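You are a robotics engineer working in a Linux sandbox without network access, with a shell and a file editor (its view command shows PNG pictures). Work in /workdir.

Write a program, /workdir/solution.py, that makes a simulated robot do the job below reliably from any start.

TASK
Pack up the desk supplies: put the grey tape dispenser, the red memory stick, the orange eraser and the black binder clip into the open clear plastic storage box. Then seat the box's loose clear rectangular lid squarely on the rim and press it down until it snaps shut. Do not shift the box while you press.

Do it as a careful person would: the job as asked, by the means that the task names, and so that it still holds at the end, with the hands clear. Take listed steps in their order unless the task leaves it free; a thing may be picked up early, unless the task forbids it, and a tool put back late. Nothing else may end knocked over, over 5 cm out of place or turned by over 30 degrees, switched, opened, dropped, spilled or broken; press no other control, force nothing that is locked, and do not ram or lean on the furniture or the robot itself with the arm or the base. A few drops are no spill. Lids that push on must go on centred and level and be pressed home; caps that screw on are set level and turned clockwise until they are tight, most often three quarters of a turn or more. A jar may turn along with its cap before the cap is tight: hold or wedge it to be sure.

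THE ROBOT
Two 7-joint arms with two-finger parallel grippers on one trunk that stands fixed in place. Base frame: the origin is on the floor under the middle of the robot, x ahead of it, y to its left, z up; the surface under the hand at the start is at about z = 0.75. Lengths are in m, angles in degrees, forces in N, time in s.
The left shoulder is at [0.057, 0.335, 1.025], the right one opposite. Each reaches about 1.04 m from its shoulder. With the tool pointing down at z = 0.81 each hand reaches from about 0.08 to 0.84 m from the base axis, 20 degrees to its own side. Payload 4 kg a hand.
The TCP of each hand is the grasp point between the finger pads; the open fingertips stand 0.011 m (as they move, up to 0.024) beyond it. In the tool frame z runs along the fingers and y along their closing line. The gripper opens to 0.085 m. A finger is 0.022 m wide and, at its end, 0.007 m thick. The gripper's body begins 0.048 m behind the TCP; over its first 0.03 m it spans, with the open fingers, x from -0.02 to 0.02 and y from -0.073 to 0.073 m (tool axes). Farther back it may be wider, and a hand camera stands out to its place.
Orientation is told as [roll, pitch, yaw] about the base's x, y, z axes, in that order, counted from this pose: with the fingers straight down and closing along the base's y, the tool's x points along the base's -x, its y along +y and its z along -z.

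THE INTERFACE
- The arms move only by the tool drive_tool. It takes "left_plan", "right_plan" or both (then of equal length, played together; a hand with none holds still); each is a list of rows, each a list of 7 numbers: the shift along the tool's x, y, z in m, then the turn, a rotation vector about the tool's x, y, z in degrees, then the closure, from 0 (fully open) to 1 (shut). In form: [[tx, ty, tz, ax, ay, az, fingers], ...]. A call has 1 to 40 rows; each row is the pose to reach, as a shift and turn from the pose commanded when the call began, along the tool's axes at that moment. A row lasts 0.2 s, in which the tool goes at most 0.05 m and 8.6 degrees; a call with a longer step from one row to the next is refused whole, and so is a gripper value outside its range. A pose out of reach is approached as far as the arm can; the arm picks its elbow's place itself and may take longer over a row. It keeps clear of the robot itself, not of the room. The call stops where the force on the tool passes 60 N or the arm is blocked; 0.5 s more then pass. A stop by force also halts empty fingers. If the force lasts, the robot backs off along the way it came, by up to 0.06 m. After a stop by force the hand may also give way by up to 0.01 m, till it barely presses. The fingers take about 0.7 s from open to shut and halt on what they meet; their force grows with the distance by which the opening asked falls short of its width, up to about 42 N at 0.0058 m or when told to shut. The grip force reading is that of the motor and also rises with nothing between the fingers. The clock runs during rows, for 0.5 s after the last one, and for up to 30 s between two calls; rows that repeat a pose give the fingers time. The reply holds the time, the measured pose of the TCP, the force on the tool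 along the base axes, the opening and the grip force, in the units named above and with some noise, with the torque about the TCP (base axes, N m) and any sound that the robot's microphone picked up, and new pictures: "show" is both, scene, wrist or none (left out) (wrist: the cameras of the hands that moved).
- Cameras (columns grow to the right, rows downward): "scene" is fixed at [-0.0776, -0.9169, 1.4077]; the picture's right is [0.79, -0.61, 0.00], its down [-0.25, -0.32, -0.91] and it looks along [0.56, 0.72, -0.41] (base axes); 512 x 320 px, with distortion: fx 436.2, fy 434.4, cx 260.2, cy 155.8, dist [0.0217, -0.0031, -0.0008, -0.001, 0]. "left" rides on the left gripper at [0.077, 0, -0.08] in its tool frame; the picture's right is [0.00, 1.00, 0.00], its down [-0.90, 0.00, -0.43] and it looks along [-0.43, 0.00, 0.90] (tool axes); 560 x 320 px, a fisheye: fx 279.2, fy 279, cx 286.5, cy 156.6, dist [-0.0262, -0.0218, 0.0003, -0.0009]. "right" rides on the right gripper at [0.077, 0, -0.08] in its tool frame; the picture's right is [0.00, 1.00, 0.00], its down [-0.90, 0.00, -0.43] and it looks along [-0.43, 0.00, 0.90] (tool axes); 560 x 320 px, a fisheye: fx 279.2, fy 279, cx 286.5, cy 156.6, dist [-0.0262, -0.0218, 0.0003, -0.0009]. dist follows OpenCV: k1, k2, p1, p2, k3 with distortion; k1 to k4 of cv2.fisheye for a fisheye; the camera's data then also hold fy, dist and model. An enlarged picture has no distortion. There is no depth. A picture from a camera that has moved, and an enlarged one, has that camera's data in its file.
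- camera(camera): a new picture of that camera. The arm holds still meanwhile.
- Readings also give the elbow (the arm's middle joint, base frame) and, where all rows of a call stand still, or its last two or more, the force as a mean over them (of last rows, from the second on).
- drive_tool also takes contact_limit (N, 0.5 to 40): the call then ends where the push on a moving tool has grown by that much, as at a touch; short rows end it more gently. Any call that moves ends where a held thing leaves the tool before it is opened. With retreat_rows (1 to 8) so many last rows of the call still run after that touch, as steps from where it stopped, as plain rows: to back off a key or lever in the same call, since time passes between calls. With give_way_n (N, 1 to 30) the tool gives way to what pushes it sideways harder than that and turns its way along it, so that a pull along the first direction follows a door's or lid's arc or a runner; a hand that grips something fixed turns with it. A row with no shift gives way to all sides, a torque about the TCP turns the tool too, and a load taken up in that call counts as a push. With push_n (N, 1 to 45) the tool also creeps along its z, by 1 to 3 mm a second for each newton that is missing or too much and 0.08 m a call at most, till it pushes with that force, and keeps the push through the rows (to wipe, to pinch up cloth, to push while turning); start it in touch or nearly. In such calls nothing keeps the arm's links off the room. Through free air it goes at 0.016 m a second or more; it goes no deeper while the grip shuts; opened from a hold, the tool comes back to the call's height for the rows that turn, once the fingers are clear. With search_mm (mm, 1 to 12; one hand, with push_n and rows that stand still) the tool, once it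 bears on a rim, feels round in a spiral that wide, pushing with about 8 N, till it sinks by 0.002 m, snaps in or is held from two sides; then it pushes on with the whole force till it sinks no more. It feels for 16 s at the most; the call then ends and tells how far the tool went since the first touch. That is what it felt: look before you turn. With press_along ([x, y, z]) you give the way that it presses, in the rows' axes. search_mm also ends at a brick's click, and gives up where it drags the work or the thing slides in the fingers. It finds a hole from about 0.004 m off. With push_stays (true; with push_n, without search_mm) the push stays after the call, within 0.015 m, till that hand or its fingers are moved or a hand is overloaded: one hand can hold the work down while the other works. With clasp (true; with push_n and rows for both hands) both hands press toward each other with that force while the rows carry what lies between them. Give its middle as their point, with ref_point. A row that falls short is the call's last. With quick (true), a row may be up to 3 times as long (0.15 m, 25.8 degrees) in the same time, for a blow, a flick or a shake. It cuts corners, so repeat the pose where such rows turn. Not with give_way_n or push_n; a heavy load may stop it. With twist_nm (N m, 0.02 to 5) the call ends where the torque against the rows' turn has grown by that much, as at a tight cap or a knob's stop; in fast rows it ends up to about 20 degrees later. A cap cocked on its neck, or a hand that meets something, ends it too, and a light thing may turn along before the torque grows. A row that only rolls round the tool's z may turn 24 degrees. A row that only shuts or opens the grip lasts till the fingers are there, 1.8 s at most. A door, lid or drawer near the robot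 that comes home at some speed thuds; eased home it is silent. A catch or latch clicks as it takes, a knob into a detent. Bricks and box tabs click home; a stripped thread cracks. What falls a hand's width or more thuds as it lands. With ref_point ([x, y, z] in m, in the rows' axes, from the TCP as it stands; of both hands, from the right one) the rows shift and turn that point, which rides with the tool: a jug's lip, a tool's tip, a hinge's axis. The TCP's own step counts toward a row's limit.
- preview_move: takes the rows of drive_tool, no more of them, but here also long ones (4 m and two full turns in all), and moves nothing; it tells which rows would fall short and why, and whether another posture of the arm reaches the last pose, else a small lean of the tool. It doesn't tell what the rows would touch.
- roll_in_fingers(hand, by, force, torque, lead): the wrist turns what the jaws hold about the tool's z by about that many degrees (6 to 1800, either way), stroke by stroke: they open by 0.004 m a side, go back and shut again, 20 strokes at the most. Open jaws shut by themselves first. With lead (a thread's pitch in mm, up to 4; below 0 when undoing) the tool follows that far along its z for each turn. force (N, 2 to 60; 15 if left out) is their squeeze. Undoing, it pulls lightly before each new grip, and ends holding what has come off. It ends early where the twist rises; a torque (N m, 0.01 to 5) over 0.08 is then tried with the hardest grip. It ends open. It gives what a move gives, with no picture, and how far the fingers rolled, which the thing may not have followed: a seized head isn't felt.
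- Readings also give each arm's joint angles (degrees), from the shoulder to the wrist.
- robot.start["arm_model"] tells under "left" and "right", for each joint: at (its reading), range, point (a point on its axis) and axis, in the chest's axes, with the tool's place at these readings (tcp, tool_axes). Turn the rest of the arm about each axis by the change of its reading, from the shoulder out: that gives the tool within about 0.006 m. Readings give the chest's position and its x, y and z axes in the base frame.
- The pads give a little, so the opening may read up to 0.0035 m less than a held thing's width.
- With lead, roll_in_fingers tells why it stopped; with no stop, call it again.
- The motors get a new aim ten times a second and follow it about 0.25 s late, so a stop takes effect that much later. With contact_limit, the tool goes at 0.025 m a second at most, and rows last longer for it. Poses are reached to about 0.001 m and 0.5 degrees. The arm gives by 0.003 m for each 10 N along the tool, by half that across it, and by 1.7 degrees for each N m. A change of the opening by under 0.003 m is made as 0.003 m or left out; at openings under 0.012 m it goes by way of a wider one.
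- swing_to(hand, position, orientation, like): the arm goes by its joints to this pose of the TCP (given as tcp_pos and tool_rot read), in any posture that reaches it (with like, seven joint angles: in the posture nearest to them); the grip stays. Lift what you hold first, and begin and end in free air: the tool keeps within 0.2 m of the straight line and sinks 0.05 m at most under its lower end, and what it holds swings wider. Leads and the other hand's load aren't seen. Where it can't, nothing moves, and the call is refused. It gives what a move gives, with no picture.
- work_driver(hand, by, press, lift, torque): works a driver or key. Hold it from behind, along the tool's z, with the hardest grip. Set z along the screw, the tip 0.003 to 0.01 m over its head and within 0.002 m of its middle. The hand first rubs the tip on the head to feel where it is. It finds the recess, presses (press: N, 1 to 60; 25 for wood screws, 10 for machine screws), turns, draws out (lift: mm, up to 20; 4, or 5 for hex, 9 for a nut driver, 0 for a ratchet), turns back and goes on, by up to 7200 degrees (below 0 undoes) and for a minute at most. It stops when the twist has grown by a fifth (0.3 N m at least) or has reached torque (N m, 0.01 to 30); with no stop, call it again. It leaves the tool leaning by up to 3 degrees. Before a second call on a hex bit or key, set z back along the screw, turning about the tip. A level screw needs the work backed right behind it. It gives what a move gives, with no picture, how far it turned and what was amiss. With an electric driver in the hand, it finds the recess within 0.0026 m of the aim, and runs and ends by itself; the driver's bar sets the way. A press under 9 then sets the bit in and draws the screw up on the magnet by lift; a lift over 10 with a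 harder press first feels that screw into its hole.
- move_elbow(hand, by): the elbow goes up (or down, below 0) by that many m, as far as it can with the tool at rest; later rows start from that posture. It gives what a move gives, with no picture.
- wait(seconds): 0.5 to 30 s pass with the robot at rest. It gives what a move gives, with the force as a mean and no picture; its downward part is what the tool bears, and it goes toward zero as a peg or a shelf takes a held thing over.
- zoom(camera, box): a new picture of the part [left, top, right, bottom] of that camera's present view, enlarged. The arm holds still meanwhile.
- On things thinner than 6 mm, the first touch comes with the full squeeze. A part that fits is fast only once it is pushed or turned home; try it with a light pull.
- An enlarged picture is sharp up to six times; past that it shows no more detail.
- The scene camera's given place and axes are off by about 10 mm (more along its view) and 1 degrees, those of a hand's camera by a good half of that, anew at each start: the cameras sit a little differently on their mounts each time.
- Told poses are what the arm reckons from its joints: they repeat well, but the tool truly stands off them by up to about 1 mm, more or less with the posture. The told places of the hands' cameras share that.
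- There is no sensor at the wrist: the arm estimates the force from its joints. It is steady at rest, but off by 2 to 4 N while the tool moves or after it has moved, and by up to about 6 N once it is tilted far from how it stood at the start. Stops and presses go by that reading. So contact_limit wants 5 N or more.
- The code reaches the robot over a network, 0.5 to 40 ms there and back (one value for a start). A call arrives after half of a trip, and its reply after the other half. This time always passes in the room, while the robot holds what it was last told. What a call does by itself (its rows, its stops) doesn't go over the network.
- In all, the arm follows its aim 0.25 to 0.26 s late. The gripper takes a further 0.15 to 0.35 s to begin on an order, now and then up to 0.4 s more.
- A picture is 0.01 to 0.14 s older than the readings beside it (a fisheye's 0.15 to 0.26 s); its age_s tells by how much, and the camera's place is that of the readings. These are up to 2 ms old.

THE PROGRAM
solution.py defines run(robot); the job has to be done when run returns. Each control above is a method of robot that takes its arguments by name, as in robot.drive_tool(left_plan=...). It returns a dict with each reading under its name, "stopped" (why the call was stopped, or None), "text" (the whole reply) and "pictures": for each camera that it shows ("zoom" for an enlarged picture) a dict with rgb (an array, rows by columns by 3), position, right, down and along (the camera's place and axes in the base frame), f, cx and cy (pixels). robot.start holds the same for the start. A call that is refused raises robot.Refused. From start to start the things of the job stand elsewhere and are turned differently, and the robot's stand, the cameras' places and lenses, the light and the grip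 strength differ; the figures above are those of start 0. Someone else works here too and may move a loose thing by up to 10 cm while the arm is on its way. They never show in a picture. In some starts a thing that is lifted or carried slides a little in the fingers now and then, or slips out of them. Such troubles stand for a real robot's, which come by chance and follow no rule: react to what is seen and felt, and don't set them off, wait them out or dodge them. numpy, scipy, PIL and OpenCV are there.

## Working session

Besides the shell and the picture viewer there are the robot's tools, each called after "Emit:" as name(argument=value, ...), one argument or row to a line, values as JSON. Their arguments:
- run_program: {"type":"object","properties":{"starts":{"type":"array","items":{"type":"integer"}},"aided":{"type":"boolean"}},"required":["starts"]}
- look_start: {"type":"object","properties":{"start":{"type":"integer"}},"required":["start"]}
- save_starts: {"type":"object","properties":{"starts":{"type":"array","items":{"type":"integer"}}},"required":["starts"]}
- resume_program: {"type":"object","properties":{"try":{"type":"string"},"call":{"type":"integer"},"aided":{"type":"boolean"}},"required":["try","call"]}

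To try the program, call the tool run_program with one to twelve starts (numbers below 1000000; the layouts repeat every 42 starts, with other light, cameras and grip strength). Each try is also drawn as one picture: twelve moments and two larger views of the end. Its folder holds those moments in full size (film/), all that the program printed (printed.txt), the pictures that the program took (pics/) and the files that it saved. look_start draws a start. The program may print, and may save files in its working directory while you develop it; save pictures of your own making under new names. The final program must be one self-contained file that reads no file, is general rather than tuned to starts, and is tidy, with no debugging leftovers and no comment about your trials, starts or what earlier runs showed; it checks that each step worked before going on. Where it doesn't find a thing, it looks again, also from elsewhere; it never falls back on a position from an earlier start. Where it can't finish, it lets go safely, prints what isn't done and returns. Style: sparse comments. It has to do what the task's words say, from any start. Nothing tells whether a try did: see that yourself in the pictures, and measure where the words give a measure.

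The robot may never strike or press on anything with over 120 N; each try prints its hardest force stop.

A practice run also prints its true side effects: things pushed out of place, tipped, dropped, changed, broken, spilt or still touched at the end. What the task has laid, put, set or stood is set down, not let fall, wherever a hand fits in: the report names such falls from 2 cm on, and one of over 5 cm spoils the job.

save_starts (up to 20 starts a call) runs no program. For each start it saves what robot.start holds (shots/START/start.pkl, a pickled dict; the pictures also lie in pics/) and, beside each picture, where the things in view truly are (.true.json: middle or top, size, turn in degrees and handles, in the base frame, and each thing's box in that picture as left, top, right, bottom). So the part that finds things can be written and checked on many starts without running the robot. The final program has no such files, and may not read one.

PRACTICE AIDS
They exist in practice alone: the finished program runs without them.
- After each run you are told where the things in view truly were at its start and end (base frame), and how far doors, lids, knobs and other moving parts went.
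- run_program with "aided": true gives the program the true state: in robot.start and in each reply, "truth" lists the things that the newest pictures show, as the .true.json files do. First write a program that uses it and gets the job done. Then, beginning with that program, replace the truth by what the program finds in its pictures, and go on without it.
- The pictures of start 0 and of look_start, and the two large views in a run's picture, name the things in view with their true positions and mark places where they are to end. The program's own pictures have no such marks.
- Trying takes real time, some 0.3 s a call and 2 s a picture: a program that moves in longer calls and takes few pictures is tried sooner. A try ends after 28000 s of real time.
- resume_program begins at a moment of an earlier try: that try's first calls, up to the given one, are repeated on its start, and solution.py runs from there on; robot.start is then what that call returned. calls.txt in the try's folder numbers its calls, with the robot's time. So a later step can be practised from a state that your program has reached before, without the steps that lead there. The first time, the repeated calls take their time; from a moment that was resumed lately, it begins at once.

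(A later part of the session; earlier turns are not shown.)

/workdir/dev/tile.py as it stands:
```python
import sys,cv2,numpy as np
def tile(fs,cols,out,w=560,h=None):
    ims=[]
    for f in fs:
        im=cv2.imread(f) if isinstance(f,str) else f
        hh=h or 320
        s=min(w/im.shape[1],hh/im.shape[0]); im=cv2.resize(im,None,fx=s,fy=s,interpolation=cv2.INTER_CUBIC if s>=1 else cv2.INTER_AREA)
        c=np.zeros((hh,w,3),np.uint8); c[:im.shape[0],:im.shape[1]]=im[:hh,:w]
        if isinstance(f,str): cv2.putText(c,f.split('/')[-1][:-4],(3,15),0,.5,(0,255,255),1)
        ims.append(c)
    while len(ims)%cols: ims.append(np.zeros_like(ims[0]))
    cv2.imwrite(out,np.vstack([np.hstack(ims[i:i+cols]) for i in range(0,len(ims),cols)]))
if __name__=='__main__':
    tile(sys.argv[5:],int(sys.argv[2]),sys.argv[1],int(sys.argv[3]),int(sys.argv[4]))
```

View /workdir/viz/ends.png

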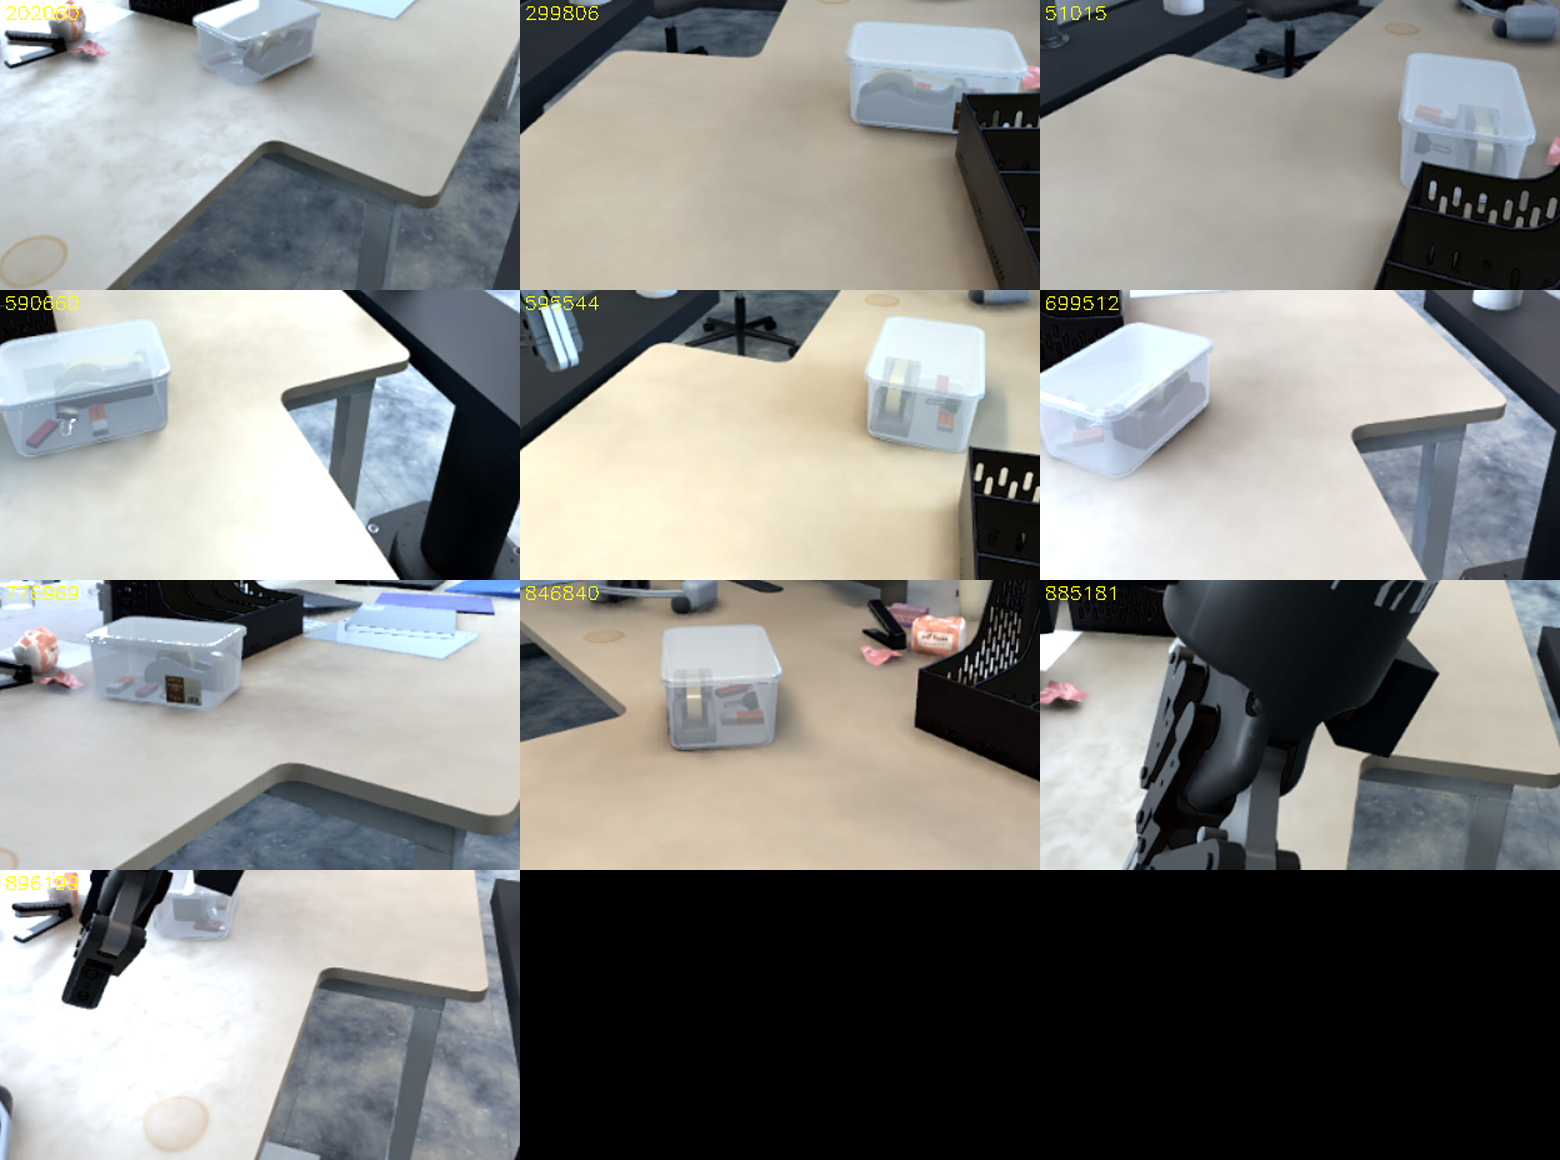

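```bash
cd /workdir && cat dev/ends.py; ls; ls -d */087* 2>/dev/null | head; find . -maxdepth 3 -path '*087*' | head -40
```

```text
import sys,glob,cv2,numpy as np
sys.path.insert(0,'dev')
from tile import tile
ims=[]
for d in sorted(glob.glob(f'runs/{sys.argv[1]}_*')):
    im=cv2.imread(sorted(glob.glob(d+'/film/*.png'))[-1])
    h,w=im.shape[:2]
    im=im[int(h*.42):,int(w*.2):int(w*.85)].copy()
    im=cv2.convertScaleAbs(im,alpha=1.6,beta=-20)
    cv2.putText(im,d.split('start')[1],(3,15),0,.5,(0,255,255),1)
    ims.append(im)
print(h,w)
tile(ims,3,'viz/ends.png',520,290)
dev
final_v1.py
final_v2.py
final_v3.py
final_v4.py
final_v5.py
final_v6.py
pics
runs
shots
solution.py
src
src_bak039
src_bak047
src_bak053
src_bak054
src_bak066
src_bak075
src_bak082
start0
viz
runs/087_start202060
runs/087_start299806
runs/087_start51015
runs/087_start590660
runs/087_start595544
runs/087_start699512
runs/087_start776969
runs/087_start846840
runs/087_start885181
runs/087_start896199
./runs/087_start299806
./runs/087_start299806/film
./runs/087_start299806/calls.txt
./runs/087_start299806/solution.py
./runs/087_start299806/printed.txt
./runs/087_start299806/pics
./runs/087_start299806/film.png
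./runs/087_start202060
./runs/087_start202060/film
./runs/087_start202060/calls.txt
./runs/087_start202060/solution.py
./runs/087_start202060/printed.txt
./runs/087_start202060/pics
./runs/087_start202060/film.png
./runs/087_start51015
./runs/087_start51015/film
./runs/087_start51015/calls.txt
./runs/087_start51015/solution.py
./runs/087_start51015/printed.txt
./runs/087_start51015/pics
./runs/087_start51015/film.png
./runs/087_start846840
./runs/087_start846840/film
./runs/087_start846840/calls.txt
./runs/087_start846840/solution.py
./runs/087_start846840/printed.txt
./runs/087_start846840/pics
./runs/087_start846840/film.png
./runs/087_start595544
./runs/087_start595544/film
./runs/087_start595544/calls.txt
./runs/087_start595544/solution.py
./runs/087_start595544/printed.txt
./runs/087_start595544/pics
./runs/087_start595544/film.png
./runs/087_start885181
./runs/087_start885181/film
./runs/087_start885181/calls.txt
./runs/087_start885181/solution.py
./runs/087_start885181/printed.txt
```

Emit:
run_program(
  starts=[449868,181926,866563,590763,796698,5599,106369,249233,739270,604361],
)

```text
start 449868: the program ran to its end; ended at 526 s after 226 calls; force stops 0; side effects: none; picture: runs/088_start449868/film.png
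truly, at the start (base frame, m): tape dispenser middle [0.64, -0.411, 0.786], turned -169.0 degrees; storage box middle [0.757, -0.032, 0.801], turned 144.0 degrees; memory stick middle [0.511, 0.344, 0.755], turned 20.0 degrees; eraser middle [0.58, -0.21, 0.756], turned 157.0 degrees; binder clip middle [0.567, 0.488, 0.758], turned 108.0 degrees
truly, at the end (base frame, m): tape dispenser middle [0.716, -0.047, 0.79], turned 144.0 degrees; storage box middle [0.757, -0.032, 0.801], turned 144.0 degrees; memory stick middle [0.836, -0.055, 0.759], turned 49.0 degrees; eraser middle [0.786, -0.014, 0.76], turned -127.0 degrees; binder clip middle [0.826, -0.034, 0.766], turned 138.0 degrees; clear report folder cover flap middle [0.643, -0.626, 0.754], turned to -0.0 degrees (shut 0.0, open 180.0); report folder middle [0.643, -0.627, 0.753], turned 90.0 degrees; display headset middle [0.795, 0.634, 0.792], turned -60.0 degrees; display book cover flap middle [0.666, -0.763, 0.768], turned to -0.0 degrees (shut 0.0, open 180.0); display book middle [0.668, -0.762, 0.764], turned -162.0 degrees
truly, parts that move: clear report folder cover flap turns from 0 (shut) to 180 (open) degrees: -0 at the start, -0 to -0 on the way, -0 at the end; display book cover flap turns from 0 (shut) to 180 (open) degrees: -0 at the start, -0 to -0 on the way, -0 at the end; stapler arm turns from -22 (shut) to 0 (open) degrees: -22 at the start, -22 to -22 on the way, -22 at the end; clip box lid turns from 0 (shut) to 150 (open) degrees: -0 at the start, -0 to -0 on the way, -0 at the end; left cable flap turns from 0 (shut) to 100 (open) degrees: -0 at the start, -0 to -0 on the way, -0 at the end
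The box is packed and shut.

start 181926: the program ran to its end; ended at 505 s after 214 calls; force stops 0; side effects: none; picture: runs/088_start181926/film.png
truly, at the start (base frame, m): tape dispenser middle [0.657, -0.293, 0.786], turned -168.0 degrees; storage box middle [0.775, -0.09, 0.801], turned 172.0 degrees; memory stick middle [0.697, 0.226, 0.755], turned 77.0 degrees; eraser middle [0.538, -0.018, 0.756], turned 88.0 degrees; binder clip middle [0.554, 0.419, 0.758], turned 15.0 degrees
truly, at the end (base frame, m): tape dispenser middle [0.747, -0.123, 0.79], turned 172.0 degrees; storage box middle [0.775, -0.09, 0.801], turned 172.0 degrees; memory stick middle [0.779, -0.057, 0.759], turned -97.0 degrees; eraser middle [0.856, -0.081, 0.76], turned 100.0 degrees; binder clip middle [0.827, -0.068, 0.762], turned -13.0 degrees; clear report folder cover flap middle [0.643, -0.676, 0.754], turned to -0.0 degrees (shut 0.0, open 180.0); report folder middle [0.643, -0.677, 0.753], turned 90.0 degrees; display headset middle [0.795, 0.584, 0.792], turned -60.0 degrees; display book cover flap middle [0.666, -0.813, 0.768], turned to -0.0 degrees (shut 0.0, open 180.0); display book middle [0.668, -0.812, 0.764], turned -162.0 degrees
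truly, parts that move: clear report folder cover flap turns from 0 (shut) to 180 (open) degrees: -0 at the start, -0 to -0 on the way, -0 at the end; display book cover flap turns from 0 (shut) to 180 (open) degrees: -0 at the start, -0 to -0 on the way, -0 at the end; stapler arm turns from -22 (shut) to 0 (open) degrees: -22 at the start, -22 to -22 on the way, -22 at the end; clip box lid turns from 0 (shut) to 150 (open) degrees: -0 at the start, -0 to -0 on the way, -0 at the end; left cable flap turns from 0 (shut) to 100 (open) degrees: -0 at the start, -0 to -0 on the way, -0 at the end
The box is packed and shut.

start 866563: the program ran to its end; ended at 551 s after 229 calls; force stops 0; side effects: none; picture: runs/088_start866563/film.png
truly, at the start (base frame, m): tape dispenser middle [0.701, -0.395, 0.786], turned 19.0 degrees; storage box middle [0.801, -0.068, 0.801], turned 130.0 degrees; memory stick middle [0.559, 0.313, 0.755], turned -133.0 degrees; eraser middle [0.505, -0.062, 0.756], turned 41.0 degrees; binder clip middle [0.559, 0.436, 0.758], turned -44.0 degrees
truly, at the end (base frame, m): tape dispenser middle [0.763, -0.082, 0.79], turned -52.0 degrees; storage box middle [0.793, -0.063, 0.801], turned 130.0 degrees; memory stick middle [0.825, -0.045, 0.759], turned 9.0 degrees; eraser middle [0.854, -0.091, 0.76], turned 23.0 degrees; binder clip middle [0.815, -0.038, 0.772], turned -52.0 degrees; clear report folder cover flap middle [0.643, -0.676, 0.754], turned to -0.0 degrees (shut 0.0, open 180.0); report folder middle [0.643, -0.677, 0.753], turned 90.0 degrees; display headset middle [0.795, 0.584, 0.792], turned -60.0 degrees; display book cover flap middle [0.666, -0.813, 0.768], turned to -0.0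 degrees (shut 0.0, open 180.0); display book middle [0.668, -0.812, 0.764], turned -162.0 degrees
truly, parts that move: clear report folder cover flap turns from 0 (shut) to 180 (open) degrees: -0 at the start, -0 to -0 on the way, -0 at the end; display book cover flap turns from 0 (shut) to 180 (open) degrees: -0 at the start, -0 to -0 on the way, -0 at the end; stapler arm turns from -22 (shut) to 0 (open) degrees: -22 at the start, -22 to -22 on the way, -22 at the end; clip box lid turns from 0 (shut) to 150 (open) degrees: -0 at the start, -0 to -0 on the way, -0 at the end
The box is packed and shut.

start 590763: the program ran to its end; ended at 738 s after 324 calls; force stops 0; side effects: none; picture: runs/088_start590763/film.png
truly, at the start (base frame, m): tape dispenser middle [0.561, -0.374, 0.786], turned -32.0 degrees; storage box middle [0.695, -0.033, 0.801], turned -2.0 degrees; memory stick middle [0.616, 0.202, 0.755], turned -87.0 degrees; eraser middle [0.68, -0.162, 0.756], turned 66.0 degrees; binder clip middle [0.627, 0.348, 0.758], turned -111.0 degrees
truly, at the end (base frame, m): tape dispenser middle [0.672, -0.069, 0.79], turned -4.0 degrees; storage box middle [0.695, -0.033, 0.801], turned -2.0 degrees; memory stick middle [0.76, -0.009, 0.759], turned -103.0 degrees; eraser middle [0.685, -0.003, 0.76], turned 88.0 degrees; binder clip middle [0.727, -0.006, 0.762], turned -3.0 degrees; clear report folder cover flap middle [0.643, -0.626, 0.754], turned to -0.0 degrees (shut 0.0, open 180.0); report folder middle [0.643, -0.627, 0.753], turned 90.0 degrees; display headset middle [0.795, 0.634, 0.792], turned -60.0 degrees; display book cover flap middle [0.667, -0.763, 0.768], turned to -0.0 degrees (shut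 0.0, open 180.0); display book middle [0.668, -0.762, 0.764], turned -162.0 degrees
truly, parts that move: clear report folder cover flap turns from 0 (shut) to 180 (open) degrees: -0 at the start, -0 to -0 on the way, -0 at the end; display book cover flap turns from 0 (shut) to 180 (open) degrees: -0 at the start, -0 to -0 on the way, -0 at the end; stapler arm turns from -22 (shut) to 0 (open) degrees: -22 at the start, -22 to -22 on the way, -22 at the end; clip box lid turns from 0 (shut) to 150 (open) degrees: -0 at the start, -0 to -0 on the way, -0 at the end; left cable flap turns from 0 (shut) to 100 (open) degrees: -0 at the start, -0 to -0 on the way, -0 at the end
The box is packed and shut.

start 796698: the program ran to its end; ended at 452 s after 193 calls; force stops 0; side effects: none; picture: runs/088_start796698/film.png
truly, at the start (base frame, m): tape dispenser middle [0.507, -0.267, 0.786], turned 55.0 degrees; storage box middle [0.768, -0.091, 0.801], turned -104.0 degrees; memory stick middle [0.518, 0.179, 0.755], turned 144.0 degrees; eraser middle [0.588, -0.011, 0.756], turned 78.0 degrees; binder clip middle [0.578, 0.447, 0.758], turned -168.0 degrees
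truly, at the end (base frame, m): tape dispenser middle [0.728, -0.107, 0.79], turned -104.0 degrees; storage box middle [0.77, -0.09, 0.801], turned -104.0 degrees; memory stick middle [0.812, -0.029, 0.759], turned -24.0 degrees; eraser middle [0.808, -0.128, 0.76], turned 75.0 degrees; binder clip middle [0.808, -0.07, 0.762], turned 75.0 degrees; clear report folder cover flap middle [0.643, -0.676, 0.754], turned to -0.0 degrees (shut 0.0, open 180.0); report folder middle [0.643, -0.677, 0.753], turned 90.0 degrees; display headset middle [0.795, 0.584, 0.792], turned -60.0 degrees; display book cover flap middle [0.666, -0.813, 0.768], turned to -0.0 degrees (shut 0.0, open 180.0); display book middle [0.668, -0.812, 0.764], turned -162.0 degrees
truly, parts that move: clear report folder cover flap turns from 0 (shut) to 180 (open) degrees: -0 at the start, -0 to -0 on the way, -0 at the end; display book cover flap turns from 0 (shut) to 180 (open) degrees: -0 at the start, -0 to -0 on the way, -0 at the end; stapler arm turns from -22 (shut) to 0 (open) degrees: -22 at the start, -22 to -22 on the way, -22 at the end; clip box lid turns from 0 (shut) to 150 (open) degrees: -0 at the start, -0 to -0 on the way, -0 at the end; left cable flap turns from 0 (shut) to 100 (open) degrees: -0 at the start, -0 to -0 on the way, -0 at the end
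The box is packed and shut.

start 5599: the program ran to its end; ended at 381 s after 164 calls; force stops 0; side effects: none; picture: runs/088_start5599/film.png
truly, at the start (base frame, m): tape dispenser middle [0.497, -0.207, 0.786], turned -74.0 degrees; storage box middle [0.748, -0.036, 0.801], turned 93.0 degrees; memory stick middle [0.702, 0.354, 0.755], turned 109.0 degrees; eraser middle [0.594, 0.037, 0.756], turned -16.0 degrees; binder clip middle [0.653, 0.177, 0.758], turned 107.0 degrees
truly, at the end (base frame, m): tape dispenser middle [0.711, -0.064, 0.79], turned -87.0 degrees; storage box middle [0.749, -0.036, 0.801], turned 93.0 degrees; memory stick middle [0.774, 0.027, 0.759], turned -86.0 degrees; eraser middle [0.777, -0.052, 0.76], turned 3.0 degrees; binder clip middle [0.791, -0.108, 0.762], turned 102.0 degrees; clear report folder cover flap middle [0.643, -0.626, 0.754], turned to -0.0 degrees (shut 0.0, open 180.0); report folder middle [0.643, -0.627, 0.753], turned 90.0 degrees; display headset middle [0.795, 0.634, 0.792], turned -60.0 degrees; display book cover flap middle [0.667, -0.763, 0.768], turned to -0.0 degrees (shut 0.0, open 180.0); display book middle [0.668, -0.762, 0.764], turned -162.0 degrees
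truly, parts that move: clear report folder cover flap turns from 0 (shut) to 180 (open) degrees: -0 at the start, -0 to -0 on the way, -0 at the end; display book cover flap turns from 0 (shut) to 180 (open) degrees: -0 at the start, -0 to -0 on the way, -0 at the end; stapler arm turns from -22 (shut) to 0 (open) degrees: -22 at the start, -22 to -22 on the way, -22 at the end; clip box lid turns from 0 (shut) to 150 (open) degrees: -0 at the start, -0 to -0 on the way, -0 at the end
The box is packed and shut.

start 106369: the program ran to its end; ended at 504 s after 214 calls; force stops 0; side effects: none; picture: runs/088_start106369/film.png
truly, at the start (base frame, m): tape dispenser middle [0.612, -0.324, 0.786], turned -23.0 degrees; storage box middle [0.779, -0.031, 0.801], turned -22.0 degrees; memory stick middle [0.754, 0.157, 0.755], turned 90.0 degrees; eraser middle [0.574, -0.203, 0.756], turned 1.0 degrees; binder clip middle [0.568, 0.276, 0.758], turned 137.0 degrees
truly, at the end (base frame, m): tape dispenser middle [0.746, -0.06, 0.79], turned -22.0 degrees; storage box middle [0.779, -0.032, 0.801], turned -22.0 degrees; memory stick middle [0.783, -0.001, 0.759], turned -116.0 degrees; eraser middle [0.863, -0.041, 0.76], turned 73.0 degrees; binder clip middle [0.834, -0.021, 0.762], turned 157.0 degrees; clear report folder cover flap middle [0.693, -0.676, 0.754], turned to -0.0 degrees (shut 0.0, open 180.0); report folder middle [0.693, -0.677, 0.753], turned 90.0 degrees; display headset middle [0.845, 0.584, 0.792], turned -60.0 degrees
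truly, parts that move: clear report folder cover flap turns from 0 (shut) to 180 (open) degrees: -0 at the start, -0 to -0 on the way, -0 at the end; stapler arm turns from -22 (shut) to 0 (open) degrees: -22 at the start, -22 to -22 on the way, -22 at the end; clip box lid turns from 0 (shut) to 150 (open) degrees: -0 at the start, -0 to -0 on the way, -0 at the end
The box is packed and shut.

start 249233: the program ran to its end; ended at 524 s after 219 calls; force stops 0; side effects: none; picture: runs/088_start249233/film.png
truly, at the start (base frame, m): tape dispenser middle [0.699, -0.257, 0.786], turned 128.0 degrees; storage box middle [0.721, -0.039, 0.801], turned 148.0 degrees; memory stick middle [0.576, 0.313, 0.755], turned 50.0 degrees; eraser middle [0.529, 0.002, 0.756], turned 63.0 degrees; binder clip middle [0.64, 0.13, 0.758], turned -137.0 degrees; box lid middle [0.82, 0.22, 0.755], turned -90.0 degrees
truly, at the end (base frame, m): tape dispenser middle [0.684, -0.058, 0.79], turned -33.0 degrees; storage box middle [0.721, -0.038, 0.801], turned 149.0 degrees; memory stick middle [0.798, -0.055, 0.759], turned -114.0 degrees; eraser middle [0.732, -0.001, 0.76], turned -31.0 degrees; binder clip middle [0.785, -0.048, 0.77], turned -65.0 degrees; clear report folder cover flap middle [0.643, -0.676, 0.754], turned to -0.0 degrees (shut 0.0, open 180.0); report folder middle [0.643, -0.677, 0.753], turned 90.0 degrees; display headset middle [0.795, 0.584, 0.792], turned -60.0 degrees; display book cover flap middle [0.667, -0.813, 0.768], turned to -0.0 degrees (shut 0.0, open 180.0); display book middle [0.668, -0.812, 0.764], turned -162.0 degrees
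truly, parts that move: clear report folder cover flap turns from 0 (shut) to 180 (open) degrees: -0 at the start, -0 to -0 on the way, -0 at the end; display book cover flap turns from 0 (shut) to 180 (open) degrees: -0 at the start, -0 to -0 on the way, -0 at the end; stapler arm turns from -22 (shut) to 0 (open) degrees: -22 at the start, -22 to -22 on the way, -22 at the end; clip box lid turns from 0 (shut) to 150 (open) degrees: -0 at the start, -0 to -0 on the way, -0 at the end; left cable flap turns from 0 (shut) to 100 (open) degrees: -0 at the start, -0 to -0 on the way, -0 at the end
The box is packed and shut.

start 739270: the program ran to its end; ended at 515 s after 220 calls; force stops 0; side effects: none; picture: runs/088_start739270/film.png
truly, at the start (base frame, m): tape dispenser middle [0.547, -0.467, 0.786], turned 127.0 degrees; storage box middle [0.711, -0.122, 0.801], turned -158.0 degrees; memory stick middle [0.623, 0.105, 0.755], turned -71.0 degrees; eraser middle [0.559, -0.344, 0.756], turned -102.0 degrees; binder clip middle [0.547, 0.126, 0.758], turned -50.0 degrees
truly, at the end (base frame, m): tape dispenser middle [0.672, -0.097, 0.79], turned -158.0 degrees; storage box middle [0.711, -0.121, 0.801], turned -158.0 degrees; memory stick middle [0.789, -0.121, 0.759], turned 112.0 degrees; eraser middle [0.72, -0.151, 0.76], turned 112.0 degrees; binder clip middle [0.684, -0.163, 0.762], turned -160.0 degrees; display headset middle [0.795, 0.534, 0.792], turned -60.0 degrees; clear report folder cover flap middle [0.643, -0.726, 0.754], turned to -0.0 degrees (shut 0.0, open 180.0); report folder middle [0.643, -0.727, 0.753], turned 90.0 degrees
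truly, parts that move: clear report folder cover flap turns from 0 (shut) to 180 (open) degrees: -0 at the start, -0 to -0 on the way, -0 at the end; stapler arm turns from -22 (shut) to 0 (open) degrees: -22 at the start, -22 to -22 on the way, -22 at the end; clip box lid turns from 0 (shut) to 150 (open) degrees: -0 at the start, -0 to -0 on the way, -0 at the end; display book cover flap turns from 0 (shut) to 180 (open) degrees: -0 at the start, -0 to -0 on the way, -0 at the end; left cable flap turns from 0 (shut) to 100 (open) degrees: -0 at the start, -0 to -0 on the way, -0 at the end
The box is packed and shut.

start 604361: the program ran to its end; ended at 392 s after 176 calls; force stops 0; side effects: none; picture: runs/088_start604361/film.png
truly, at the start (base frame, m): tape dispenser middle [0.664, -0.442, 0.786], turned -179.0 degrees; storage box middle [0.671, -0.053, 0.801], turned 69.0 degrees; memory stick middle [0.554, 0.32, 0.755], turned 101.0 degrees; eraser middle [0.525, -0.244, 0.756], turned -65.0 degrees; binder clip middle [0.618, 0.177, 0.758], turned 125.0 degrees
truly, at the end (base frame, m): tape dispenser middle [0.628, -0.064, 0.79], turned -111.0 degrees; storage box middle [0.67, -0.053, 0.801], turned 69.0 degrees; memory stick middle [0.72, 0.0, 0.759], turned -112.0 degrees; eraser middle [0.702, -0.096, 0.76], turned -110.0 degrees; binder clip middle [0.698, -0.069, 0.77], turned 72.0 degrees; clear report folder cover flap middle [0.643, -0.626, 0.754], turned to -0.0 degrees (shut 0.0, open 180.0); report folder middle [0.643, -0.627, 0.753], turned 90.0 degrees; display headset middle [0.795, 0.634, 0.792], turned -60.0 degrees; display book cover flap middle [0.666, -0.763, 0.768], turned to -0.0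 degrees (shut 0.0, open 180.0); display book middle [0.668, -0.762, 0.764], turned -162.0 degrees
truly, parts that move: clear report folder cover flap turns from 0 (shut) to 180 (open) degrees: -0 at the start, -0 to -0 on the way, -0 at the end; display book cover flap turns from 0 (shut) to 180 (open) degrees: -0 at the start, -0 to -0 on the way, -0 at the end; stapler arm turns from -22 (shut) to 0 (open) degrees: -22 at the start, -22 to -22 on the way, -22 at the end; clip box lid turns from 0 (shut) to 150 (open) degrees: -0 at the start, -0 to -0 on the way, -0 at the end; left cable flap turns from 0 (shut) to 100 (open) degrees: -0 at the start, -0 to -0 on the way, -0 at the end
The box is packed and shut.
```

```bash
cd /workdir && python dev/ends.py 088 && for d in runs/088_*; do echo "== $d"; cat $d/printed.txt; done; python - <<'E'
import cv2,numpy as np
a=[cv2.imread(f'/workdir/runs/087_start{s}/film.png') for s in (885181,896199)]
print(a[0].shape)
h=a[0].shape[0]
cv2.imwrite('/workdir/viz/a.png',np.vstack([x[int(h*0.55):] for x in a]))
E
```

```text
400 640
== runs/088_start106369
The box is packed and shut.
== runs/088_start181926
The box is packed and shut.
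== runs/088_start249233
The box is packed and shut.
== runs/088_start449868
The box is packed and shut.
== runs/088_start5599
The box is packed and shut.
== runs/088_start590763
The box is packed and shut.
== runs/088_start604361
The box is packed and shut.
== runs/088_start739270
The box is packed and shut.
== runs/088_start796698
The box is packed and shut.
== runs/088_start866563
The box is packed and shut.
(1000, 1280, 3)
```

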